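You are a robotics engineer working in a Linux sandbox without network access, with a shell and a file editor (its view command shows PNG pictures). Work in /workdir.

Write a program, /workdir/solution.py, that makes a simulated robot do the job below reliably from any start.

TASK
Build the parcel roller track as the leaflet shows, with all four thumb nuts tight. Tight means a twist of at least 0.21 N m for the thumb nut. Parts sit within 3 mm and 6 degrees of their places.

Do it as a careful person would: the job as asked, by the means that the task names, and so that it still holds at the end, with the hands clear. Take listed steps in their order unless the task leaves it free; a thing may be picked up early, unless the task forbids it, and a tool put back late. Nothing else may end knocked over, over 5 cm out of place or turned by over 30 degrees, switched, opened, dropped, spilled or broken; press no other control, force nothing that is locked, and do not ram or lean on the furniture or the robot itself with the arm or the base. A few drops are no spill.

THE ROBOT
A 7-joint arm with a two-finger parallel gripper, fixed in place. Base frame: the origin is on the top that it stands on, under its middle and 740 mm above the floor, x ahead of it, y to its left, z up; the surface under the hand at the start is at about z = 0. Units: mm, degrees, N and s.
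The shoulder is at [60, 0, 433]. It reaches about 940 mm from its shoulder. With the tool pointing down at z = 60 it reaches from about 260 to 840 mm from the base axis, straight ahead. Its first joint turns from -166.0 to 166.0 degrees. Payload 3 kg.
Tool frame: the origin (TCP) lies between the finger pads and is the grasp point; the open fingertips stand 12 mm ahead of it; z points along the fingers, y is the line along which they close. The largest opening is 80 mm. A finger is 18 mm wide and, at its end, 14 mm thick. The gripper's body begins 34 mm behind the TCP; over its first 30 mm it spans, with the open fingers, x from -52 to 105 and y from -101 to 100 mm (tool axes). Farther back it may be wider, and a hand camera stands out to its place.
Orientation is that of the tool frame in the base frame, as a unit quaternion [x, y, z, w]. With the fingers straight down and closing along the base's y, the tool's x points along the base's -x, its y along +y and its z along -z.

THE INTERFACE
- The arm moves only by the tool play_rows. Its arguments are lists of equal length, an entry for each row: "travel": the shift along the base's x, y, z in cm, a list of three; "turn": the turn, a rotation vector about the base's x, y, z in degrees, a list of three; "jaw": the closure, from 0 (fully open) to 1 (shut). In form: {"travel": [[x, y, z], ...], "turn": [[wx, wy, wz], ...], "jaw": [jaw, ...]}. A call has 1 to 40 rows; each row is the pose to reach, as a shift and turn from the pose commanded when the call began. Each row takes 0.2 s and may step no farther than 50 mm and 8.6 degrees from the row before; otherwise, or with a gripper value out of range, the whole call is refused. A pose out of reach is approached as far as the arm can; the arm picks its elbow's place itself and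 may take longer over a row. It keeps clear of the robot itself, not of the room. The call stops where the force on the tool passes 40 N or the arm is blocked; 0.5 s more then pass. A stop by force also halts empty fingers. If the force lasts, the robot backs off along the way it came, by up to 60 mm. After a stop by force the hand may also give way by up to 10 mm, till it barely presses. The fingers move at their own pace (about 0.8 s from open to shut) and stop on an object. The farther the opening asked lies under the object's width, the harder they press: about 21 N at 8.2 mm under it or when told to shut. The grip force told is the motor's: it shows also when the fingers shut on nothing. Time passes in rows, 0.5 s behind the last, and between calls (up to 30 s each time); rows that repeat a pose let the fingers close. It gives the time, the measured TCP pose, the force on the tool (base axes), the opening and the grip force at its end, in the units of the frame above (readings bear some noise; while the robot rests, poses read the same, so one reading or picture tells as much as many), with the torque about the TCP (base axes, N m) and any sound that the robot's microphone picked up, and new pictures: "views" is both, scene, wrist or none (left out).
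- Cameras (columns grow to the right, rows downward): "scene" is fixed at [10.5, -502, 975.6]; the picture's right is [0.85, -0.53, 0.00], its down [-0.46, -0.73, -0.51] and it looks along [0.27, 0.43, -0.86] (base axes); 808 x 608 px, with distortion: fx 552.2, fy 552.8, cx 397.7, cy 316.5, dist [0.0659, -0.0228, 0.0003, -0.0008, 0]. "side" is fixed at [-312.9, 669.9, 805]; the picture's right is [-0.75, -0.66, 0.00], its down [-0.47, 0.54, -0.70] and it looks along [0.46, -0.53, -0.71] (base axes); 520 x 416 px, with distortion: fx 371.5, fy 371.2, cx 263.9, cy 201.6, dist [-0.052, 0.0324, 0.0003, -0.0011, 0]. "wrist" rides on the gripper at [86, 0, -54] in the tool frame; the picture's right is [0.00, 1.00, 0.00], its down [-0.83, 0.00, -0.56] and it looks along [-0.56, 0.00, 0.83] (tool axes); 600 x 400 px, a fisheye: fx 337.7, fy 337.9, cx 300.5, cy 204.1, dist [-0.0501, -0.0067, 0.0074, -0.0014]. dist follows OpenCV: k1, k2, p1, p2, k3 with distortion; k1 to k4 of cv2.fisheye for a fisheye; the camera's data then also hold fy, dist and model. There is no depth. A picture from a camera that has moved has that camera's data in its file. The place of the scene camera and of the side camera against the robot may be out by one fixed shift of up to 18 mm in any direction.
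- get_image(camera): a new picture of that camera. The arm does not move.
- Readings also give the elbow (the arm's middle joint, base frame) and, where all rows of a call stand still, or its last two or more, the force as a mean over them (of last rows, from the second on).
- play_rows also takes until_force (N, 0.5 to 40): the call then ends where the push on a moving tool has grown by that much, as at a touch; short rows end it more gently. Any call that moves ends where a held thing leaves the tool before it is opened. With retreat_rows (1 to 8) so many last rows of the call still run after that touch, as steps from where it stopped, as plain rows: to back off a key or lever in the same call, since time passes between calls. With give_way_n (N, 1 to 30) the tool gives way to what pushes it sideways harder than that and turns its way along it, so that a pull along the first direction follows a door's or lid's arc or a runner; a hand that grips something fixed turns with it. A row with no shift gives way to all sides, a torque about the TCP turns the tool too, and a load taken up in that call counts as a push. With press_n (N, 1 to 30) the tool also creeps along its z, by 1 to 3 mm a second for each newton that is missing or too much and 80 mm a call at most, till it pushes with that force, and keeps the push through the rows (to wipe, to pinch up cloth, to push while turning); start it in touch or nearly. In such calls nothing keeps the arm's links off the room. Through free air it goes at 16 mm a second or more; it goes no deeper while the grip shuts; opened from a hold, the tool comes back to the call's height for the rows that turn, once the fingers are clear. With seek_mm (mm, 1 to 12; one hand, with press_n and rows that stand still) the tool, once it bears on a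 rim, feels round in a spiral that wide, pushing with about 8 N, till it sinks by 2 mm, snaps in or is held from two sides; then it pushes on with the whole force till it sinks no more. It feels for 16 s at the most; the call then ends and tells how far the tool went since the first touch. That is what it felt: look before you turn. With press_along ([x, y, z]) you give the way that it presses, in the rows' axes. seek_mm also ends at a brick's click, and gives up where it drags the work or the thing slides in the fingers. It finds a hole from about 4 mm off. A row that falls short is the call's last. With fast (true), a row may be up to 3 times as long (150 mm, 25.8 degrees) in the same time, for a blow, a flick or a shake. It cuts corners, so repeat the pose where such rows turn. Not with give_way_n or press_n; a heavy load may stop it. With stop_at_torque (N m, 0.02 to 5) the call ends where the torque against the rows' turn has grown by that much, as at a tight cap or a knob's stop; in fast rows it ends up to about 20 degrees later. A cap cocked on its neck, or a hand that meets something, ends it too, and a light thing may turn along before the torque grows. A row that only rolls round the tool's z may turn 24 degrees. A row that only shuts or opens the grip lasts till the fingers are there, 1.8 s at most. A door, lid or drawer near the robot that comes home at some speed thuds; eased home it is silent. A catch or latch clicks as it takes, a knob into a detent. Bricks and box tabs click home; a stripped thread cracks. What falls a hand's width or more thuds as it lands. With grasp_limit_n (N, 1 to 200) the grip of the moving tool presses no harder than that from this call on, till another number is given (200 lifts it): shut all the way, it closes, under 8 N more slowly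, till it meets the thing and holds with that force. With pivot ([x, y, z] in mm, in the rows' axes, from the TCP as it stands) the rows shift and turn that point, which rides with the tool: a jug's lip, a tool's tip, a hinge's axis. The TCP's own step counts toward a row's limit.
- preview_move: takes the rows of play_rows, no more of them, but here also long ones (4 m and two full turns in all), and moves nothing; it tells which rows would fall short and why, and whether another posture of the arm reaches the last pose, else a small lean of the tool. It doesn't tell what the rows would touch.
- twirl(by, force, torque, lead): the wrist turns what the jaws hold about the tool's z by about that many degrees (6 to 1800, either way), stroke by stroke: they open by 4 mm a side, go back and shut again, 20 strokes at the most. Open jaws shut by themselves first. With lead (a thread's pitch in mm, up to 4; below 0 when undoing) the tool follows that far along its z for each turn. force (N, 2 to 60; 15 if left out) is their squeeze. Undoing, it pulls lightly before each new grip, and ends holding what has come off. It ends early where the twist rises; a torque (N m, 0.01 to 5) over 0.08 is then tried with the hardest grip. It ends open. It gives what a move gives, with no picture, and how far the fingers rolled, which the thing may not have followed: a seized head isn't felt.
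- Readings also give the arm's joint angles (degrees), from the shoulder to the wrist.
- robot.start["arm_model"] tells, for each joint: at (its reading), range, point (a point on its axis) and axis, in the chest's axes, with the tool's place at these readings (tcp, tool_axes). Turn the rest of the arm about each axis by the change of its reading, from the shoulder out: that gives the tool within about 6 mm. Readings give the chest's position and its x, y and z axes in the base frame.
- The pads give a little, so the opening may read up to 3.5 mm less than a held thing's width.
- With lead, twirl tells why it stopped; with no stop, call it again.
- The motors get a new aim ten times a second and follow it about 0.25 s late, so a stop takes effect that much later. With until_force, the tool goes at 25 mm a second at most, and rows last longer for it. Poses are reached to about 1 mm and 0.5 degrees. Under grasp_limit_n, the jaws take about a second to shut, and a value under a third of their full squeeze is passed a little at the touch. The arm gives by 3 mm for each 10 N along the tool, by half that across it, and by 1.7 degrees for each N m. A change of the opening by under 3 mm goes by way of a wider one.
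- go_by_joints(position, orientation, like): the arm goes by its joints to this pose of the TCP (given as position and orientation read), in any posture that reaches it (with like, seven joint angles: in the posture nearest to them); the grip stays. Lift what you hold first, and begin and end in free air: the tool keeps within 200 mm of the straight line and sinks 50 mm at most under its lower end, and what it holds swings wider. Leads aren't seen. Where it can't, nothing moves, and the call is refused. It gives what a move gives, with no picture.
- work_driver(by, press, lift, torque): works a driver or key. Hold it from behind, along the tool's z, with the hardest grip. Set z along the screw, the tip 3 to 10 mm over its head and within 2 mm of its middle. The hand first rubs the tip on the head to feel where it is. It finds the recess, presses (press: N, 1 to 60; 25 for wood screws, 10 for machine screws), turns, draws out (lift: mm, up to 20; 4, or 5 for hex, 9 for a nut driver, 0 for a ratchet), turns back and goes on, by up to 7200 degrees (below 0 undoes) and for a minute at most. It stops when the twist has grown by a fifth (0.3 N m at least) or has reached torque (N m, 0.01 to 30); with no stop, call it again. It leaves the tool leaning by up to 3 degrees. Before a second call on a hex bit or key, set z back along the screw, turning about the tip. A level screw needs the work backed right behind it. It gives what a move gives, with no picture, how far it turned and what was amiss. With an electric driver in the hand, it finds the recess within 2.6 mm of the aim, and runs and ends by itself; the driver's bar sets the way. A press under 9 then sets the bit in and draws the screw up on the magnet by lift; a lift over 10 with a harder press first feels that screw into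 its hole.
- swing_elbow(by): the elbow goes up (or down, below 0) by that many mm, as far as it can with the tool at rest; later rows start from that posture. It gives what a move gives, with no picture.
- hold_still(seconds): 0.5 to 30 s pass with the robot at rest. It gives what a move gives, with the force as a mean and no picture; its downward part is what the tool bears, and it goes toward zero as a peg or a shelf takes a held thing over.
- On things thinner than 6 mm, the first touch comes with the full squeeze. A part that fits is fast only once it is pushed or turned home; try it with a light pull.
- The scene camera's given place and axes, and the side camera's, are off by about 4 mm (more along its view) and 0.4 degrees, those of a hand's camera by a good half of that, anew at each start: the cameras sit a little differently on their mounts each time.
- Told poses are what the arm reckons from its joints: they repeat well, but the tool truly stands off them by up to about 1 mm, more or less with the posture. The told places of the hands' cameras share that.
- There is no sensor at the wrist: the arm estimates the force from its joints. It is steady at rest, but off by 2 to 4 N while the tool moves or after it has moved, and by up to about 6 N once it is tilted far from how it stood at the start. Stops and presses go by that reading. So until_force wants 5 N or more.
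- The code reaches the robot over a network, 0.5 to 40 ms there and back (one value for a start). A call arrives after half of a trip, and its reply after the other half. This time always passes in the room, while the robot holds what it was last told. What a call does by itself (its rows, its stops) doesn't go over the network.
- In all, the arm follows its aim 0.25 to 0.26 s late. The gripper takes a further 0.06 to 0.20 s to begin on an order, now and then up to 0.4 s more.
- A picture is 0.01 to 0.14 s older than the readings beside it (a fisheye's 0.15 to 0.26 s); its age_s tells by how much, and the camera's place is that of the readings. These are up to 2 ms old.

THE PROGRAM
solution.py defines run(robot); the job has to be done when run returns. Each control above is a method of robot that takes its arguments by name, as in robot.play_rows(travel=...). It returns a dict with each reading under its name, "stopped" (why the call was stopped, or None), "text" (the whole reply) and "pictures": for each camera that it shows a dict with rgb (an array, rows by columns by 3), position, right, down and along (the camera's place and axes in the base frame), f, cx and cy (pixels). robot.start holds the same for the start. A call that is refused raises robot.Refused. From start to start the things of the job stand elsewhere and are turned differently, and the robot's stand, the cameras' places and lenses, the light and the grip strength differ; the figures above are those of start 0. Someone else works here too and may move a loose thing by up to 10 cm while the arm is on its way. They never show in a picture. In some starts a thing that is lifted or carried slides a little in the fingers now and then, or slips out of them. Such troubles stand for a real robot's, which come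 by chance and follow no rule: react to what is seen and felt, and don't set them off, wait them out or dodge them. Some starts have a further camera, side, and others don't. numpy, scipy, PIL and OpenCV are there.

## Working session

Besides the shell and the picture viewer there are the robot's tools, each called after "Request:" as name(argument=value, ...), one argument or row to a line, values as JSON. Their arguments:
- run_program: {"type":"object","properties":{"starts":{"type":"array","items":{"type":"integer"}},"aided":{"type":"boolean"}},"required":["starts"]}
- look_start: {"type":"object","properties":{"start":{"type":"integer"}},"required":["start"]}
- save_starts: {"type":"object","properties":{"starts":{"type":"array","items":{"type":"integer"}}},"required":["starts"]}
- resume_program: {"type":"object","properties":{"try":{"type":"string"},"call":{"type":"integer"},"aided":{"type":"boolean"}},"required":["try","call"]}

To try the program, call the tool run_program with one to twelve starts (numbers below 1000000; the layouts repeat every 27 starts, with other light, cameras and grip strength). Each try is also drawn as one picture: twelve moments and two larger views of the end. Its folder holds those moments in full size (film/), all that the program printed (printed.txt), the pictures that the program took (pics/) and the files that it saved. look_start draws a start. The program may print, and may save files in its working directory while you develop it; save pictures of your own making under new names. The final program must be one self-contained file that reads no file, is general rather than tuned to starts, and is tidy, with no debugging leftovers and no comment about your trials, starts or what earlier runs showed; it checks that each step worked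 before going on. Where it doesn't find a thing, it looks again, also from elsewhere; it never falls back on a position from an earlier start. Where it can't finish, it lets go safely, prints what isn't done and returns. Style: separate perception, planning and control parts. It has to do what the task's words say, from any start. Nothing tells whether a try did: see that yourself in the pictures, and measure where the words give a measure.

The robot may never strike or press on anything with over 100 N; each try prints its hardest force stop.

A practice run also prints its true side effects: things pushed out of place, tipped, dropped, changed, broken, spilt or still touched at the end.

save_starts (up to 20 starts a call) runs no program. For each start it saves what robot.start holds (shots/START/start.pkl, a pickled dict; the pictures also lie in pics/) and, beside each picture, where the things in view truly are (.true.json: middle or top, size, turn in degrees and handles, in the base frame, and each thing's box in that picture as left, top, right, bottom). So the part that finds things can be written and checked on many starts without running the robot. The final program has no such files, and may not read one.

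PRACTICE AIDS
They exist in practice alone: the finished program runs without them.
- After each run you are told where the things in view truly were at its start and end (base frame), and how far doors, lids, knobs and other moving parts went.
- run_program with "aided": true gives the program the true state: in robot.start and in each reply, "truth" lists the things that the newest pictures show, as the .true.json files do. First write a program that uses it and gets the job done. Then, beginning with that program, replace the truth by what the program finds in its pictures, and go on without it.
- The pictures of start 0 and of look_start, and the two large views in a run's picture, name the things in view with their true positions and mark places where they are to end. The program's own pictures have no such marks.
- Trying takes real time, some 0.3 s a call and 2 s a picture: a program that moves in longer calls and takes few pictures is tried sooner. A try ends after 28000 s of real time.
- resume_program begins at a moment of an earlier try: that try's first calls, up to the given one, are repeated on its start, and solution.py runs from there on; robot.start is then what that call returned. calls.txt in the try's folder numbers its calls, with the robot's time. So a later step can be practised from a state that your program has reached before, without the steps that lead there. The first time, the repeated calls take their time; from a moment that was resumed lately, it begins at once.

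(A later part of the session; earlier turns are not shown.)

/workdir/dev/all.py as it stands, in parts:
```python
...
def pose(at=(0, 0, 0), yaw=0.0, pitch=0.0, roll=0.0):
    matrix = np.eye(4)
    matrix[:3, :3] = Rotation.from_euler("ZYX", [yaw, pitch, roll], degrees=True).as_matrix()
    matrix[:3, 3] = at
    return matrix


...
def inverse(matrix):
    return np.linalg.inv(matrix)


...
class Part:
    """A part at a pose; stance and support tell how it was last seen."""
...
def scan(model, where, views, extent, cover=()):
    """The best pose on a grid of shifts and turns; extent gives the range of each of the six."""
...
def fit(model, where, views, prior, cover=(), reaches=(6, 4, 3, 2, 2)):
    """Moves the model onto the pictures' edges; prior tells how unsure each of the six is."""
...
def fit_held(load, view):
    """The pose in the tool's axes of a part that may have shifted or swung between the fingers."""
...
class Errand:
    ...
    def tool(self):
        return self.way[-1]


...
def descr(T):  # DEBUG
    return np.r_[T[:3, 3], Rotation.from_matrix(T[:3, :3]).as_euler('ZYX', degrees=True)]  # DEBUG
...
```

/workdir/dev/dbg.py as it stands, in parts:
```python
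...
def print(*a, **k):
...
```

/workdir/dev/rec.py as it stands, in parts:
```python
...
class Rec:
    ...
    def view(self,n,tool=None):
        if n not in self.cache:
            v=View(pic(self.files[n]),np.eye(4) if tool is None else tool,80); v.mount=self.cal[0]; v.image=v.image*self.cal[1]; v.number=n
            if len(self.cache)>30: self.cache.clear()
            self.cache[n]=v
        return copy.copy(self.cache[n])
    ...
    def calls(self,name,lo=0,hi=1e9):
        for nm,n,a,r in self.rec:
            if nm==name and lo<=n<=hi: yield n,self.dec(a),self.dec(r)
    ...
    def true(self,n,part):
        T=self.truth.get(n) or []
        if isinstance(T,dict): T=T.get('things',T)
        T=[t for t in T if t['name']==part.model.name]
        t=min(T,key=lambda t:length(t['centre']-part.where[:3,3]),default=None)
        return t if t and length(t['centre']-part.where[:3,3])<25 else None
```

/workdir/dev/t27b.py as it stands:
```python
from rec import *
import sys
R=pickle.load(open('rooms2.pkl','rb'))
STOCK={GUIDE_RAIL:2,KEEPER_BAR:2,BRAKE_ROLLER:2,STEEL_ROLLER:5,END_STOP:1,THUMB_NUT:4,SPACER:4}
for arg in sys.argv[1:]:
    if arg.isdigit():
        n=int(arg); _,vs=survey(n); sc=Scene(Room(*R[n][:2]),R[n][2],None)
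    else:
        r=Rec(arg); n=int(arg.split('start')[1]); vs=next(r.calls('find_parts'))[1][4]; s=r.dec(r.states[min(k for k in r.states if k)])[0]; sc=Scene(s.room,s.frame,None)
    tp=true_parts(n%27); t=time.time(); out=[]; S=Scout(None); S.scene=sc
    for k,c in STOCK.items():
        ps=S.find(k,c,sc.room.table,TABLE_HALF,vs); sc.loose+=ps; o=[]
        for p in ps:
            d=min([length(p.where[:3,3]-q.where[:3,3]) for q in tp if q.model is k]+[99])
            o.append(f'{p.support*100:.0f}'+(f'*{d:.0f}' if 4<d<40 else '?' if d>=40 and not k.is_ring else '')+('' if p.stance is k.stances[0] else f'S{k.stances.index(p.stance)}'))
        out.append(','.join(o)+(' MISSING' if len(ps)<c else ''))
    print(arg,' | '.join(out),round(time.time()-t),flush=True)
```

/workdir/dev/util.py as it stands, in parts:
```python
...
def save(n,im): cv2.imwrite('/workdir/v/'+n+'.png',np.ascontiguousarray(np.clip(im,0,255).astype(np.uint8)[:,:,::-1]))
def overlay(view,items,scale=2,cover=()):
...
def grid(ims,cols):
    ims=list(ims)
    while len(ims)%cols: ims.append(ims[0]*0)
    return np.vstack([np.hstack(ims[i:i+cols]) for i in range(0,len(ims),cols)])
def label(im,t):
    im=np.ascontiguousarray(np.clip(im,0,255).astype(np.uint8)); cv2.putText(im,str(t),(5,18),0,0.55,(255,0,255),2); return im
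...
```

```bash
cd /workdir/dev; cat src/60_plans.py
```

```text
# ======================================================================================
# Planning: the order of the work, and the grips
# ======================================================================================

BACK_OFF, LIFT_OFF = 55.0, 25.0
LEAST_EFFORT, REGRIP_COST = 0.7, 25.0
STUD_SHOULDER, NUT_SEAT, NUT_OPENING = 70.0, 83.5, 35.0


@dataclass(eq=False)
class Step:
    """A part's place in the frame's axes.

    On its way down the part can catch at the ledges, and it may be let go at any of the drops;
    both are heights above its seat. It then stays within play of the seat.
    """
    kind: Kind
    seat: np.ndarray
    ledges: tuple
    drops: tuple
    play: float = 3.5


def leaflet_steps():
    def on_studs(kind, z, drops, places):
        ledges = [ledge + kind.half[2] - z for ledge in (STUD_TOP, STUD_SHOULDER)]
        return [Step(kind, pose((*at, z)), ledges, drops) for at in places]

    rollers = [STEEL_ROLLER] * 4 + [BRAKE_ROLLER, STEEL_ROLLER, BRAKE_ROLLER]
    rails = [(0, -78), (0, 78)]
    return ([Step(rollers[slot], pose((NOTCHES[slot], 0, 34), 90), (10,), (4, 17.5), 4)
             for slot in (0, 2, 4, 6, 1, 3, 5)]
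            + [Step(END_STOP, pose((NOTCHES[-1], 0, 55), 90), (10,), (2,), 3)]
            + on_studs(KEEPER_BAR, 42, (14, 22, 27, 36), rails)
            + on_studs(SPACER, 54, (2, 12, 22, 32), STUDS)
            + on_studs(GUIDE_RAIL, 70, (1, 8, 13), rails)
            + [Step(THUMB_NUT, pose((*at, NUT_SEAT)), (14,), (8,), 11) for at in STUDS])


@dataclass
class Errand:
    """A short stroke of the tool along a way; the arm begins it at hover, in the posture joints.

    A pick names its part, the part's pose in the closed fingers and its width between them.
    A delivery has the part's seat and the height above it at which it is let go. At a nut, the
    wrist has room to turn to and fro by stroke.
    """
    cost: float = np.inf
    way: list = None
    hover: np.ndarray = None
    joints: np.ndarray = None
    opening: float = 0.0
    part: Part = None
    held: np.ndarray = None
    width: float = 0.0
    seat: np.ndarray = None
    drop: float = 0.0
    stroke: float = 0.0

    @property
    def tool(self):
        return self.way[-1]


def cheapest(*errands):
    return min(errands, key=lambda errand: errand.cost)


def backed_off(tool, by):
    return shifted(tool, -by * tool[:3, 2])


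def tilt(tool):
    return float(np.degrees(np.arccos(np.clip(-tool[2, 2], -1, 1))))


def reaching_way(tool):
    backed = [backed_off(tool, by) for by in (BACK_OFF, 25, 10, 0)]
    return [raised(backed[0], LIFT_OFF)] + backed


def sinking_way(tool, height):
    return [raised(tool, share * height) for share in (1, 0.6, 0.3, 0.12, 0)]


def hovers(tool):
    """Poses from which to reach a pose; those beside it keep more room from the robot's base."""
    outward = unit((tool[:3, 3] - SHOULDER) * (1, 1, 0))
    if apart(tool, pose(SHOULDER)) > 300:
        return [tool]
    return [tool, shifted(tool, 25 * outward + (0, 0, 25)), shifted(tool, 60 * outward + (0, 0, 25))]


def staged(errand, hand, scene):
    """The errand with its first posture filled in, and with what that posture costs."""
    onward = easy_postures(errand.tool, hand, scene.airspace(20), -1)
    best, cost = Errand(), errand.cost + 12 * sum(are_close(errand.tool, tool, 12, 9) for tool in scene.failed)
    for extra, hover in enumerate(hovers(errand.way[0]) if len(onward[0]) else ()):
        effort, joints = best_stance(hover, hand, scene.airspace(), onward)
        best = cheapest(best, replace(errand, cost=cost + extra + effort, hover=hover, joints=joints))
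    return best


def easiest(errands, opening, obstacles, scene, load=None, bound=np.inf):
    """The best of some errands, if it costs less than bound."""
    best, hand = Errand(), hand_spheres(opening, load)
    errands = sorted(errands, key=lambda errand: errand.cost)
    while errands and errands[0].cost + LEAST_EFFORT < min(bound, best.cost):
        some, errands = errands[:40], errands[40:]
        for errand, cost in zip(some, crowding([errand.way for errand in some], opening, obstacles, scene.racks)):
            errand.cost, errand.opening = errand.cost + cost, opening
        for errand in sorted(some, key=lambda errand: errand.cost):
            if errand.cost + LEAST_EFFORT < min(bound, best.cost):
                best = cheapest(best, staged(errand, hand, scene))
    return best


def approach_opening(kind, skew=np.eye(4)):
    """How far the fingers open to pass a part, which may lie askew or off-centre between them."""
    slant = np.arccos(skew[1, 1])
    spare = 2.5 if skew[1, 3] else 6 if kind.is_roller or kind.is_bar else 9
    return (kind.width + 20 * np.sin(slant)) / np.cos(slant) + spare


def turning_cost(scene, part, turned):
    """A cost for giving a part another pose by the closing fingers; a roller needs room to swing."""
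    if not part.model.is_roller or are_close(part.where, turned, 3, 1):
        return 0.0
    centres, radii = outline_spheres(part.model, turned)
    if gap(scene.obstacles(part)[1:], centres, radii) < 0:
        return np.inf
    return 12.0 * (scene.racks.margin(centres).min() < radii[0])


def plan_pick(scene, part, grip, skew, bound):
    """The easiest way to take a part with a grip (the tool's pose in the part's axes)."""
    kind, errands = part.model, []
    for end in (1, -1):
        middle = pose((end * grip[0, 3], 0, 0))
        turned = part.where @ middle @ skew @ inverse(middle)
        cost = turning_cost(scene, part, turned)
        tools = [turned @ twin @ grip for twin in kind.twins if twin[0, 0] * end > 0]
        errands += [Errand(cost + tilt(tool) / 12, reaching_way(tool)) for tool in tools
                    if cost < bound and tilt(tool) < 57 and within_reach(tool)]
    pick = easiest(errands, approach_opening(kind, skew), scene.obstacles(part), scene, bound=bound)
    return replace(pick, part=part, held=inverse(grip), width=kind.width)


def plan_place(scene, step, held):
    """The stroke that brings a held part (its pose in the tool's axes) down to its seat."""
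    errands = []
    height = STUD_TOP + 22 + step.kind.half[2] - step.seat[2, 3]
    for twin, drop in itertools.product(step.kind.twins, step.drops):
        seated = scene.frame @ step.seat @ twin @ inverse(held)
        if twin[2, 2] > 0.999 and tilt(seated) < 50:
            way = sinking_way(raised(seated, drop), height - drop)
            errands.append(Errand((drop - step.drops[0]) / 10, way, seat=step.seat @ twin, drop=drop))
    return easiest(errands, step.kind.width + 4, scene.obstacles(), scene, Part(step.kind, held))


def grips(kind):
    """The (cost, grip, skew) of each way to hold a part, the plainest first."""
    skews = [(0, np.eye(4))] + [(4 + 3 * (index // 2), skew) for index, skew in enumerate(kind.skews)]
    found = [(abs(slide) / 8 + abs(pitch) / 15 + (rise - kind.rises[0]) ** 2 / 3.5 + extra,
              pose((slide, 0, rise), pitch=pitch) @ DOWN, skew) for slide, pitch, rise, (extra, skew)
             in itertools.product(kind.slides, kind.pitches, kind.rises, skews)]
    return sorted(found, key=lambda option: option[0])


def plan_transfer(scene, parts, step):
    """The easiest pick of one of the parts, if possible with a grip that suits the seat too."""
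    best, placing = Errand(), {}
    for cost, grip, skew in grips(step.kind) if parts else ():
        least = cost + min(min(placing.values(), default=0), 8)
        if least + 1.5 >= best.cost:
            break
        pick = Errand()
        for part in parts:
            pick = cheapest(pick, plan_pick(scene, part, grip, skew, min(pick.cost, best.cost - least)))
        if pick.part:
            if grip.tobytes() not in placing:
                placing[grip.tobytes()] = min(plan_place(scene, step, pick.held).cost, REGRIP_COST)
            best = cheapest(best, replace(pick, cost=pick.cost + cost + placing[grip.tobytes()]))
    return best


def turn_between(first, second, share=1.0):
    """The least turn, or a share of it, that takes one direction to another."""
    axis = np.cross(first, second)
    return twist(np.r_[0, 0, 0, unit(axis) * share * np.degrees(np.arctan2(length(axis), first @ second))])


def rest_height(kind, turned):
    """How high a part's middle is when it touches the table in some orientation."""
    points = np.vstack([solid.edges(inverse(turned)[:3, 2] * -1000, 3)[0] for solid in kind.solids])
    return -(points @ turned[2, :3]).min()


def free_places(scene, kind):
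    """Some poses on the bare table, within easy reach, that leave room for a part and the fingers."""
    cells = Chart(scene.room.table, np.subtract(TABLE_HALF, 50), 12).points.reshape(-1, 3)
    things = scene.things() + OWN_BASE + scene.room.furniture
    free = cells[(scene.racks.margin(cells) > 40) & (gap(things, cells[:, None] + (0, 0, 30), 0) > 42)]
    spots = free[np.argsort(np.abs(length(free - SHOULDER * (1, 1, 0)) - 470))][::3]
    places, index = [], spatial.cKDTree(free)
    for yaw in range(0, 360, 15 if kind.is_bar else 30):
        body = apply(pose(yaw=yaw), np.vstack([kind.skin, kind.ends * 1.07]) * (1, 1, 0))
        fitting = spots[index.query(spots[:, None] + body)[0].max(axis=1) < 9]
        places += [pose(spot, yaw) for spot in fitting[:120:8]]
    return places


def plan_set_down(scene, load, opening):
    """The stroke that leaves a held part on the bare table, as nearly upright as the hand allows."""
    kind, errands, places = load.model, [], free_places(scene, load.model)
    upright = inverse(load.where)
    for slant in np.arange(0, min(kind.righting, tilt(upright)) + 1, 9):
        lean = turn_between(upright[:3, 2], DOWN[:3, 2], slant / max(tilt(upright), 1))
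        height = rest_height(kind, lean)
        for place, drop in itertools.product(places, (0, 10, 20, 32) if slant else (0, 6)):
            tool = raised(place, height + drop) @ lean @ upright
            errands.append(Errand(slant / 8 + drop / 4, sinking_way(tool, 85)))
    return easiest(errands, opening, scene.obstacles(), scene, load)


def plan_rescue(scene, part):
    """The pick for a part that has to be laid down elsewhere before it can go to its seat."""
    kind, options = part.model, []
    edgewise = [twin @ pose(roll=roll) for twin in kind.twins for roll in (90, -90) if kind.is_bar]
    for twin in [*kind.twins, *edgewise]:
        where = part.where @ twin
        if abs(where[2, 1]) > (0.7 if kind.is_bar else 0.1) or (kind.is_roller and where[2, 2] < 0):
            continue
        level = pose(where[:3, 3], heading(where[:3, 1]) - 90)
        squared = pose(where[:3, 3]) @ turn_between(where[:3, 1], level[:3, 1]) @ pose(-where[:3, 3]) @ part.where
        width = 2 * np.abs(twin[:3, 1]) @ kind.half if kind.is_bar else kind.width
        rises = (np.abs(twin[:3, 2]) @ kind.half + 2 if kind.is_bar else kind.rises[0], 4)
        for slide, lean, rise in itertools.product(kind.slides, (0, 15, -15, 28, -28, 38, 47, 55), rises):
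            tool = level @ pose((slide, 0, max(rise, 14.5 - where[2, 3])), pitch=lean) @ DOWN
            held = inverse(tool) @ squared
            if kind is not THUMB_NUT and held[2, 2] > 0:
                held = held @ pose(roll=180)
            options.append(Errand(abs(slide) / 8 + abs(lean) / 12 + tilt(inverse(held)) / 6 + (rise < rises[0]),
                                  reaching_way(tool), part=part, held=held, width=width))
    return easiest(options, approach_opening(kind), scene.obstacles(part), scene)


def plan_fetch(scene, parts, step):
    pick = plan_transfer(scene, parts, step)
    return pick if pick.part else cheapest(pick, *[plan_rescue(scene, part) for part in parts])


def plan_next(scene, todo):
    """The next step and the loose part for it.

    The rollers may go in in any order. A part that lies on the frame or against it goes first,
    before the work hems it in.
    """
    block, choices = FRAME_BLOCK.moved(scene.frame), {}
    for step in todo:
        if step.kind is todo[0].kind or step.kind.is_roller:
            choices.setdefault(step.kind, (step, [part for part in scene.loose if part.model is step.kind]))
    for limit in (65, np.inf):
        for step, parts in choices.values():
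            pick = plan_fetch(scene, [part for part in parts if block.distance(part.where[:3, 3]) < limit], step)
            if pick.part:
                return step, pick.part
    return todo[0], next(iter(choices[todo[0].kind][1]), None)


def plan_exit(scene, pick, load):
    """The poses by which a gripped part leaves its place without meeting the robot or the room."""
    on_studs = FRAME_BLOCK.moved(scene.frame).distance(pick.tool[:3, 3]) < 10
    lifted = raised(pick.tool, STUD_TOP + 30 - pick.tool[2, 3] if on_studs else LIFT_OFF)
    spheres = hand_spheres(pick.width, load)[len(hand_spheres(0)):]
    ways = []
    for slide in (0, 30, -30, 60, -60, 90, -90) if load.model.is_bar else (0,):
        shift = unit((pick.tool @ load.where)[:3, 0] * (1, 1, 0)) * slide
        way = [lifted, shifted(lifted, shift), shifted(pick.hover, shift)]
        between = np.linspace(way[1], way[2], 6)[3:]
        room = gap(OWN_BASE + scene.room.furniture, carried(between, spheres), spheres[:, 3]).min()
        ways.append((abs(slide) / 30 + shortfall(room, 25) / 4, way if slide else way[::2]))
    return min(ways, key=lambda way: way[0])[1]


def plan_spin(scene, nut):
    """The errand that sets the fingers round a nut, and a stroke that the wrist has room for."""
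    hand, best, errands = hand_spheres(NUT_OPENING), Errand(), []
    tools = np.array([pose(nut[:3, 3] + (0, 0, THUMB_NUT.rises[0]), yaw) @ DOWN for yaw in range(0, 360, 5)])
    centres = carried(tools, hand)
    room = np.minimum(gap(OWN_BASE, centres, hand[:, 3]), gap(scene.room.furniture, centres, hand[:, 3]) - 6)
    for index, stroke in itertools.product(range(len(tools)), (120, 90, 60, 30)):
        least = room.take(index + np.arange(-stroke // 10, stroke // 10 + 1), mode="wrap").min()
        if least > 0 and (stroke == 30 or index % 3 == 0):
            errands.append(Errand(240 / stroke + shortfall(least, 14) / 2, sinking_way(tools[index], 40),
                                  opening=NUT_OPENING, stroke=stroke))
    for errand in sorted(errands, key=lambda errand: errand.cost):
        if errand.cost + LEAST_EFFORT < best.cost:
            errand = staged(errand, hand, scene)
            if errand.hover is not None and np.abs(errand.joints[6] - JOINT_RANGE[6]).min() > errand.stroke / 2 + 15:
                best = cheapest(best, errand)
    return best


def plan_pull(scene):
    """If a stud is too near the robot's plate for the fingers: the stud beside it, and a shift."""
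    plate, seats = OWN_BASE[0], [scene.frame @ pose((*stud, NUT_SEAT)) for stud in STUDS]
    gaps = [plate.distance(seat[:3, 3]) for seat in seats]
    nearest = seats[int(np.argmin(gaps))]
    if min(gaps) > 40:
        return None
    away = unit((plate.distance(nearest[:3, 3] + np.eye(3)) - min(gaps)) * (1, 1, 0))
    return sorted(seats, key=lambda seat: apart(seat, nearest))[1], away * min(54 - min(gaps), 35)
```

```bash
cd /workdir/dev; cat > t73.py <<'E'
from rec import *
r=Rec('041_start14'); ims=[]
for n,a,res in r.calls('fit_held',50,95):
    load,v=a
    t=r.true(n,Part(res.model,v.tool@res.where))
    print(n,descr(res.where),res.support, t and (inverse(v.tool@res.where)@pose(t['centre']))[:3,3])
    ims.append(label(overlay(v,[(res.model,v.tool@res.where)],1),n))
save('a',grid(ims,3))
E
OMP_NUM_THREADS=1 python3 t73.py; (OMP_NUM_THREADS=1 python3 t27b.py $(seq 54 80) > o1.txt 2>&1 &)
```

```text
54 [ 31.88   0.21  18.59 179.71   9.74 179.95] 0.3545529075361293 [-10.62   1.92  -9.71]
56 [ 34.93  -0.02  19.43 179.56  10.17 179.92] 0.4068965072322484 [-7.83  1.71 -9.81]
69 [ 35.48   0.18  19.72 179.78   9.24 179.96] 0.4201513766270869 [-8.46  0.42 -3.12]
75 [  37.      0.18   12.81 -179.96    0.    179.97] 0.45538391639157116 [-8.33  0.89  0.13]
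86 [  37.43    0.12   12.79 -179.81    0.35  179.97] 0.5379841132341545 [-8.    0.38 -0.67]
92 [  37.86    0.09    6.08 -179.99   -8.14  179.99] 0.4397021176395681 [-6.96 -0.2  -0.28]
```

View /workdir/v/a.png

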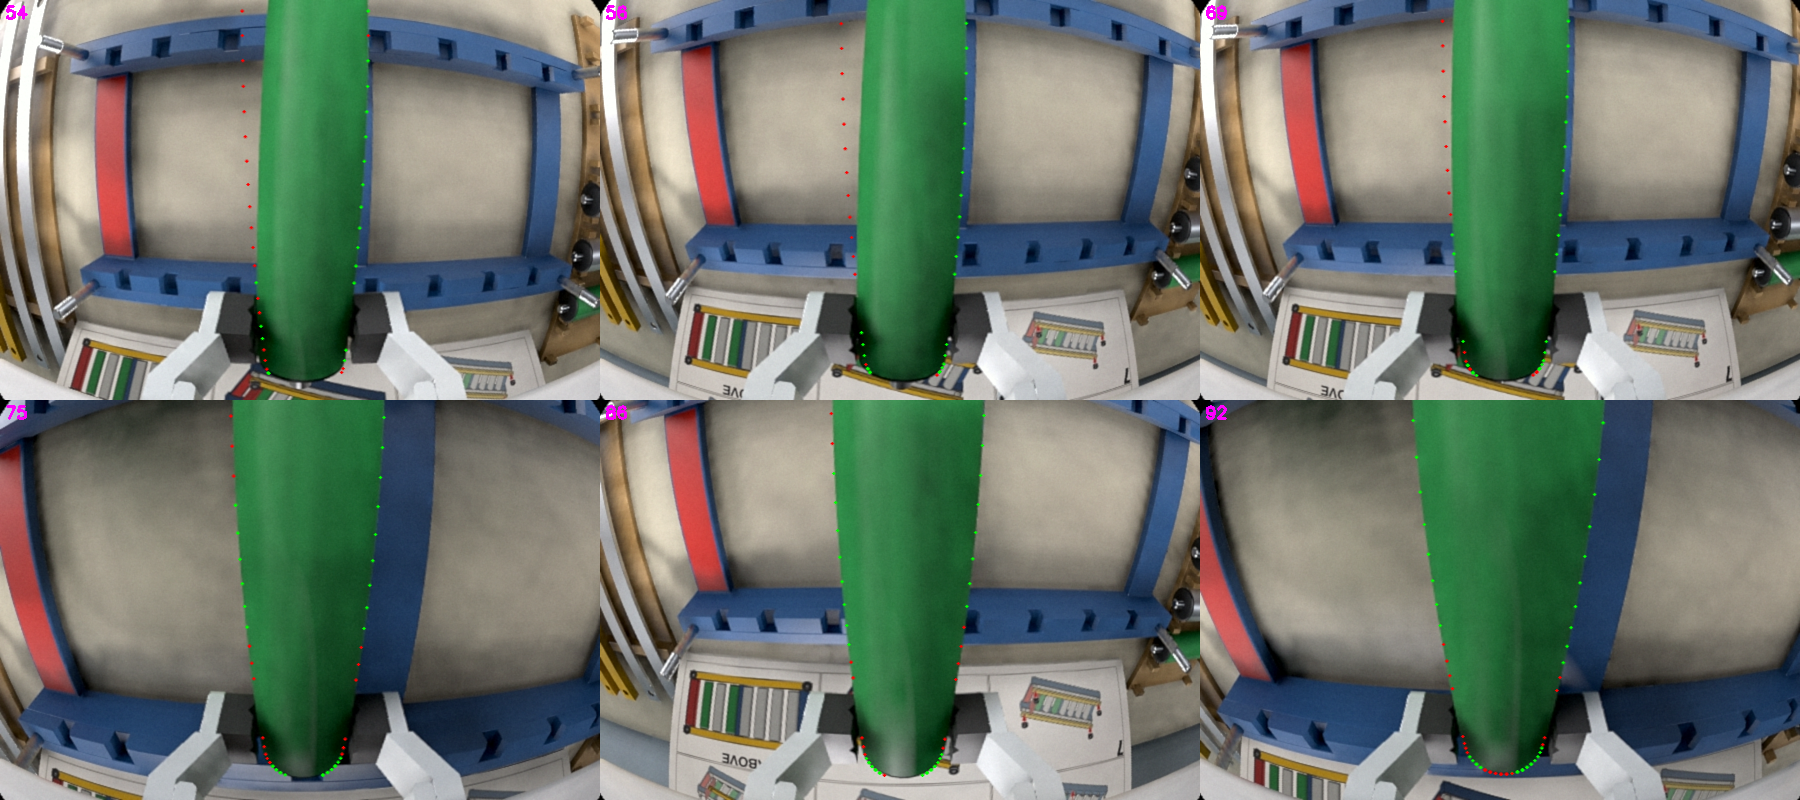

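```bash
cd /workdir/dev; cat > t74.py <<'E'
from rec import *
import sys
def fit_held2(load, view):
    kind, expected = load.model, view.tool @ load.where
    lengthwise, roll = (0 if kind.is_bar else 1), (0 if kind.is_roller else 0.3)
    prior = (lengthwise, 0.3, 1, roll, 1, 0 if kind.is_ring else 0.3)
    found = fit(kind, expected, [view], prior)
    askew = (0, 2, 0, 0, 0, 2.5 * kind.is_roller)
    for extent, margin in ((askew, 0.02), ((9 * lengthwise, 0, 0, 0, 0, 0), 0.02), ((7 * lengthwise, 0, 7, 0, 14, 0), 0.05)):
        other = fit(kind, scan(kind, found.where if extent is not askew else expected, [view], extent), [view], prior)
        found = other if other.support > found.support + margin else found
    return Part(kind, inverse(view.tool) @ found.where, support=found.support)
for d in sorted(glob.glob('/workdir/runs/*/rec.pkl')):
    r=Rec(d.split('/')[-2])
    for n,a,res in r.calls('fit_held'):
        load,v=a
        if not load.model.is_roller: continue
        t=r.true(n,Part(res.model,v.tool@res.where))
        if not t: continue
        o=[]
        for f in (load,fit_held(load,v),fit_held2(load,v)):
            o.append(((inverse(v.tool@f.where)@pose(t['centre']))[:3,3].round(1),round(f.support,2)))
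        if max(np.abs(x[0]).max() for x in o)>1.8: print(d.split('/')[-2],n,load.model.name[:2],descr(load.where)[[0,2,4]].round(),*o,flush=True)
E
OMP_NUM_THREADS=1 python3 t74.py 2>&1 | sed 's/array//g; s/  */ /g'
```

```text
036_start8 72 st [ 3. 10. -24.] (([ 3.9, -0.9, -1. ]), 0.0) (([-0.2, -0.5, -0.3]), 0.44) (([ 0.1, -0.9, 0.3]), 0.58)
037_start2 113 br [-1. 4. 24.] (([-2.6, -0.1, -0.3]), 0.0) (([-1.8, 0.3, -0.5]), 0.28) (([-1.7, -0. , 0.1]), 0.41)
038_start13 57 br [ 23. 2. -12.] (([ 1.7, -0.6, -0.8]), 0.0) (([ 2.2, -0.5, -0.8]), 0.16) (([-0.2, 0.1, -0.3]), 0.48)
038_start2 96 br [-2. 4. 24.] (([-3.8, -0.3, -0.4]), 0.0) (([0.2, 0.1, 0.1]), 0.41) (([ 0.2, -0.2, 0.4]), 0.47)
039_start83 128 st [-22. 8. 0.] (([2.8, 0.3, 0.1]), 0.0) (([0.4, 0.4, 0. ]), 0.53) (([ 0.5, 0.5, -1. ]), 0.5)
039_start94 156 br [-42. -9. 24.] (([-4.4, -0.8, -0.8]), 0.0) (([-0.5, -1.1, -1. ]), 0.28) (([-0.6, 0.5, -0.8]), 0.35)
Traceback (most recent call last):
 File "/workdir/dev/t74.py", line 14, in <module>
 r=Rec(d.split('/')[-2])
 File "/workdir/dev/rec.py", line 5, in __init__
 self.dir=glob.glob(f'/workdir/runs/*{run}')[-1]; d=pickle.load(open(self.dir+'/rec.pkl','rb')); self.__dict__.update(d); self.cache={}; self.files=dict(zip(sorted(self.truth),sorted(glob.glob(self.dir+'/pics/*_wrist.png'),key=lambda f:int(f.split('/')[-1].split('_')[0]))[1:]))
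 ~~~~~~~~~~~^^^^^^^^^^^^^^^^^^^^^^^^^^^^^^^^
EOFError: Ran out of input
```

```bash
cd /workdir/dev; sed -i 's/^    r=Rec(d.split.*$/    try: r=Rec(d.split("\/")[-2])\n    except EOFError: continue/' t74.py; sed -i "s/sorted(glob.glob('\/workdir\/runs\/\*\/rec.pkl'))/sorted(glob.glob('\/workdir\/runs\/04*\/rec.pkl'))/" t74.py; OMP_NUM_THREADS=1 python3 t74.py 2>&1 | sed 's/array//g; s/  */ /g'; cat o1.txt
```

```text
041_start14 54 br [36. 25. 24.] (([-6. , 2.1, -2.6]), 0.0) (([-10.6, 1.9, -9.7]), 0.35) (([ 1.1, 0.2, -1.1]), 0.65)
041_start14 56 br [32. 19. 10.] (([-10.9, 1.5, -10.2]), 0.35) (([-7.8, 1.7, -9.8]), 0.41) (([-8. , 1.7, -9.8]), 0.39)
041_start14 69 br [35. 19. 10.] (([-9.1, 0.7, -3.2]), 0.41) (([-8.5, 0.4, -3.1]), 0.42) (([-8.2, 0.4, -3.2]), 0.44)
041_start14 75 br [35. 20. 9.] (([-8.6, 0.9, 8.5]), 0.42) (([-8.3, 0.9, 0.1]), 0.46) (([-6.3, -1.1, 8.4]), 0.44)
041_start14 86 br [37. 13. 0.] (([-8.4, 0.3, -0.7]), 0.46) (([-8. , 0.4, -0.7]), 0.54) (([-5.6, 0.3, -0.8]), 0.65)
041_start14 92 br [37. 13. 0.] (([-7.3, -0.3, 7.5]), 0.54) (([-7. , -0.2, -0.3]), 0.44) (([-6.7, 2. , 8.3]), 0.38)
041_start8 56 st [-44. 3. 12.] (([ 4.7, 0.9, -5.8]), 0.0) (([-0.5, 1. , 0.9]), 0.55) (([-0.6, 1. , 0.6]), 0.55)
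041_start8 60 st [-51. 8. 6.] (([-0.2, -0.3, -2.2]), 0.55) (([ 0.6, -0.4, -2. ]), 0.49) (([ 0.6, -0.4, -2. ]), 0.49)
041_start8 67 st [-50. 9. 4.] (([ 0.2, -0.9, -2.6]), 0.49) (([-0.1, -0.9, -2.2]), 0.42) (([-0.1, -0.9, -2.2]), 0.42)
54 63,59 | 65,64 | 42,42 | 49,47,45,44,40*5 | 39 | 70,68,66,66 | 62,53,51,46 23
55 70,68 | 65,63 | 43,42 | 57,54,54,52,48*6 | 51 | 74,72,70,68 | 68,62,59,57 24
```

```bash
cd /workdir/dev; python3 - <<'E'
import re
s=open('t74.py').read()
a=s.index("    askew ="); b=s.index("    return Part(kind, inverse(view")
s=s[:a]+'''    askew = np.multiply((0, 2, 0, 0, 0, 2.5), kind.is_roller)
    for slide, sink, swing, margin in ((0, 0, 0, 0.02), (9, 0, 0, 0.02), (7, 7, 14, 0.05)):
        start = scan(kind, expected, [view], (slide * lengthwise, 0, sink, 0, swing, 0))
        other = fit(kind, scan(kind, start, [view], askew), [view], prior)
        found = other if other.support > found.support + margin else found
'''+s[b:]
s=s.replace("runs/04*/","runs/*/")
open('t74.py','w').write(s)
E
OMP_NUM_THREADS=1 python3 t74.py 2>&1 | sed 's/array//g; s/  */ /g'
```

```text
036_start8 72 st [ 3. 10. -24.] (([ 3.9, -0.9, -1. ]), 0.0) (([-0.2, -0.5, -0.3]), 0.44) (([ 0.1, 0.1, -1.2]), 0.44)
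037_start2 113 br [-1. 4. 24.] (([-2.6, -0.1, -0.3]), 0.0) (([-1.8, 0.3, -0.5]), 0.28) (([-1.7, -0. , 0.1]), 0.41)
038_start13 57 br [ 23. 2. -12.] (([ 1.7, -0.6, -0.8]), 0.0) (([ 2.2, -0.5, -0.8]), 0.16) (([-0.2, 0.1, -0.3]), 0.48)
038_start2 96 br [-2. 4. 24.] (([-3.8, -0.3, -0.4]), 0.0) (([0.2, 0.1, 0.1]), 0.41) (([ 0.2, -0.3, 0.2]), 0.46)
039_start83 128 st [-22. 8. 0.] (([2.8, 0.3, 0.1]), 0.0) (([0.4, 0.4, 0. ]), 0.53) (([ 0.4, 0.6, -0.2]), 0.52)
039_start94 156 br [-42. -9. 24.] (([-4.4, -0.8, -0.8]), 0.0) (([-0.5, -1.1, -1. ]), 0.28) (([-0.8, 0.7, -0.9]), 0.35)
041_start14 54 br [36. 25. 24.] (([-6. , 2.1, -2.6]), 0.0) (([-10.6, 1.9, -9.7]), 0.35) (([-15. , 0.2, -1.3]), 0.6)
041_start14 56 br [32. 19. 10.] (([-10.9, 1.5, -10.2]), 0.35) (([-7.8, 1.7, -9.8]), 0.41) (([ -7.8, 1.8, -10.2]), 0.39)
041_start14 69 br [35. 19. 10.] (([-9.1, 0.7, -3.2]), 0.41) (([-8.5, 0.4, -3.1]), 0.42) (([-6.8, -0.7, -3.1]), 0.44)
041_start14 75 br [35. 20. 9.] (([-8.6, 0.9, 8.5]), 0.42) (([-8.3, 0.9, 0.1]), 0.46) (([-3.2, -1.1, 8.3]), 0.52)
041_start14 86 br [37. 13. 0.] (([-8.4, 0.3, -0.7]), 0.46) (([-8. , 0.4, -0.7]), 0.54) (([-8. , 0.4, -0.7]), 0.54)
041_start14 92 br [37. 13. 0.] (([-7.3, -0.3, 7.5]), 0.54) (([-7. , -0.2, -0.3]), 0.44) (([-0.2, 1.8, 7.1]), 0.43)
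041_start8 56 st [-44. 3. 12.] (([ 4.7, 0.9, -5.8]), 0.0) (([-0.5, 1. , 0.9]), 0.55) (([-0.6, 1.3, 1.1]), 0.55)
041_start8 60 st [-51. 8. 6.] (([-0.2, -0.3, -2.2]), 0.55) (([ 0.6, -0.4, -2. ]), 0.49) (([ 0.6, -0.4, -2. ]), 0.49)
041_start8 67 st [-50. 9. 4.] (([ 0.2, -0.9, -2.6]), 0.49) (([-0.1, -0.9, -2.2]), 0.42) (([-0.1, -0.9, -2.2]), 0.42)
```

```bash
cd /workdir/dev; python3 - <<'E'
s=open('t74.py').read()
a=s.index("    askew ="); b=s.index("    return Part(kind, inverse(view")
s=s[:a]+'''    askew, swung = (0, 2 * kind.is_roller, 0, 0, 0, 2.5 * kind.is_roller), (7 * lengthwise, 0, 7, 0, 14, 0)
    for extents, margin in (([askew, swung], 0.04), ([(9 * lengthwise, 0, 0, 0, 0, 0)], 0.02)):
        other = max((fit(kind, scan(kind, expected, [view], extent), [view], prior) for extent in extents),
                    key=lambda other: other.support)
        if other.support > found.support + margin:
            found, expected = other, other.where
'''+s[b:]
s=s.replace("        if not load.model.is_roller: continue\n","").replace("for x in o)>1.8","for x in o[1:])>1.6")
open('t74.py','w').write(s)
E
OMP_NUM_THREADS=1 python3 t74.py 2>&1 | sed 's/array//g; s/  */ /g'; cat o1.txt
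```

```text
036_start24 64 en [-4. 19. 12.] (([ 0.5, -0.1, 2. ]), 0.0) (([-1.1, -0.2, 2.3]), 0.6) (([-1.1, -0.2, 2.3]), 0.6)
036_start24 70 en [-5. 19. 12.] (([-0.9, 0.3, 1.6]), 0.6) (([-1. , 0.3, 1.8]), 0.61) (([-1. , 0.3, 1.8]), 0.61)
037_start2 113 br [-1. 4. 24.] (([-2.6, -0.1, -0.3]), 0.0) (([-1.8, 0.3, -0.5]), 0.28) (([-1.7, -0. , 0.1]), 0.41)
037_start24 116 en [-4. 18. 12.] (([0.3, 0.1, 1.8]), 0.0) (([-0.9, 0.1, 1.8]), 0.58) (([-0.9, 0.1, 1.8]), 0.58)
038_start13 57 br [ 23. 2. -12.] (([ 1.7, -0.6, -0.8]), 0.0) (([ 2.2, -0.5, -0.8]), 0.16) (([-0.2, 0.1, -0.3]), 0.48)
038_start2 96 br [-2. 4. 24.] (([-3.8, -0.3, -0.4]), 0.0) (([0.2, 0.1, 0.1]), 0.41) (([ 1. , -0.4, 6.3]), 0.3)
039_start94 156 br [-42. -9. 24.] (([-4.4, -0.8, -0.8]), 0.0) (([-0.5, -1.1, -1. ]), 0.28) (([-2.9, -1.3, -0.7]), 0.31)
041_start14 54 br [36. 25. 24.] (([-6. , 2.1, -2.6]), 0.0) (([-10.6, 1.9, -9.7]), 0.35) (([ 1.1, 0.2, -1.1]), 0.65)
041_start14 56 br [32. 19. 10.] (([-10.9, 1.5, -10.2]), 0.35) (([-7.8, 1.7, -9.8]), 0.41) (([-7.8, 1.7, -9.8]), 0.41)
041_start14 69 br [35. 19. 10.] (([-9.1, 0.7, -3.2]), 0.41) (([-8.5, 0.4, -3.1]), 0.42) (([-8.5, 0.4, -3.1]), 0.42)
041_start14 75 br [35. 20. 9.] (([-8.6, 0.9, 8.5]), 0.42) (([-8.3, 0.9, 0.1]), 0.46) (([-8.3, 0.9, 0.1]), 0.46)
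041_start14 86 br [37. 13. 0.] (([-8.4, 0.3, -0.7]), 0.46) (([-8. , 0.4, -0.7]), 0.54) (([-8. , 0.4, -0.7]), 0.54)
041_start14 92 br [37. 13. 0.] (([-7.3, -0.3, 7.5]), 0.54) (([-7. , -0.2, -0.3]), 0.44) (([-4.4, -0.2, -0.5]), 0.49)
041_start24 86 en [-4. 19. 12.] (([-0.2, 0. , 2.1]), 0.0) (([-1.3, -0. , 2.1]), 0.58) (([-1.3, -0. , 2.1]), 0.58)
041_start24 92 en [-5. 18. 12.] (([-1.8, -0.3, 2.5]), 0.58) (([-2. , -0.3, 2.3]), 0.59) (([-2. , -0.3, 2.3]), 0.59)
041_start8 60 st [-51. 8. 6.] (([-0.2, -0.3, -2.2]), 0.55) (([ 0.6, -0.4, -2. ]), 0.49) (([ 0.6, -0.4, -2. ]), 0.49)
041_start8 67 st [-50. 9. 4.] (([ 0.2, -0.9, -2.6]), 0.49) (([-0.1, -0.9, -2.2]), 0.42) (([-0.1, -0.9, -2.2]), 0.42)
54 63,59 | 65,64 | 42,42 | 49,47,45,44,40*5 | 39 | 70,68,66,66 | 62,53,51,46 23
55 70,68 | 65,63 | 43,42 | 57,54,54,52,48*6 | 51 | 74,72,70,68 | 68,62,59,57 24
56 54,53 | 54,50 | 50*5,48 | 50,48,47,45,44 | 45*5 | 65,61,61,58 | 63,51,49,46 23
57 61,57 | 61,58 | 56,49 | 56,52,51,51,46 | 40 | 73,72,71,70 | 66,59,59,55 23
58 63,59 | 68,64 | 50,42 | 52,52,52,51,50 | 49 | 68,67,67,66 | 65,55,55,51 22
59 66,59 | 76,73 | 53,52 | 57,56,55,52,52 | 42 | 75,73,72,67 | 62,60,54,54 22
```

```bash
cd /workdir/dev; python3 - <<'E'
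s=open('t74.py').read()
a=s.index("    askew, sw"); b=s.index("    return Part(kind, inverse(view")
s=s[:a]+'''    slid, swung = (9 * lengthwise, 0, 0, 0, 0, 0), (7 * lengthwise, 0, 7, 0, 14, 0)
    askew = np.multiply((0, 2, 0, 0, 0, 2.5), kind.is_roller)
    for _ in range(2):
        for extent, margin in ((slid, 0.02), (askew, 0.03), (swung, 0.05)):
            other = fit(kind, scan(kind, expected, [view], extent), [view], prior)
            found = other if other.support > found.support + margin else found
        expected = found.where
'''+s[b:]
open('t74.py','w').write(s)
E
OMP_NUM_THREADS=1 python3 t74.py 2>&1 | sed 's/array//g; s/  */ /g' | grep -v " en "
```

```text
037_start2 113 br [-1. 4. 24.] (([-2.6, -0.1, -0.3]), 0.0) (([-1.8, 0.3, -0.5]), 0.28) (([-1.7, -0. , 0.1]), 0.41)
038_start13 57 br [ 23. 2. -12.] (([ 1.7, -0.6, -0.8]), 0.0) (([ 2.2, -0.5, -0.8]), 0.16) (([-0.2, 0.1, -0.3]), 0.48)
041_start14 54 br [36. 25. 24.] (([-6. , 2.1, -2.6]), 0.0) (([-10.6, 1.9, -9.7]), 0.35) (([ 1.1, 0.2, -1.1]), 0.65)
041_start14 56 br [32. 19. 10.] (([-10.9, 1.5, -10.2]), 0.35) (([-7.8, 1.7, -9.8]), 0.41) (([-7.8, 1.7, -9.8]), 0.41)
041_start14 69 br [35. 19. 10.] (([-9.1, 0.7, -3.2]), 0.41) (([-8.5, 0.4, -3.1]), 0.42) (([-8.2, 0.4, -3.2]), 0.44)
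041_start14 75 br [35. 20. 9.] (([-8.6, 0.9, 8.5]), 0.42) (([-8.3, 0.9, 0.1]), 0.46) (([-8.3, 0.9, 0.1]), 0.46)
041_start14 86 br [37. 13. 0.] (([-8.4, 0.3, -0.7]), 0.46) (([-8. , 0.4, -0.7]), 0.54) (([-5.6, 0.3, -0.8]), 0.65)
041_start14 92 br [37. 13. 0.] (([-7.3, -0.3, 7.5]), 0.54) (([-7. , -0.2, -0.3]), 0.44) (([ 0.1, -0.2, -0.8]), 0.55)
041_start8 60 st [-51. 8. 6.] (([-0.2, -0.3, -2.2]), 0.55) (([ 0.6, -0.4, -2. ]), 0.49) (([ 0.6, -0.4, -2. ]), 0.49)
041_start8 67 st [-50. 9. 4.] (([ 0.2, -0.9, -2.6]), 0.49) (([-0.1, -0.9, -2.2]), 0.42) (([-0.1, -0.9, -2.2]), 0.42)
```

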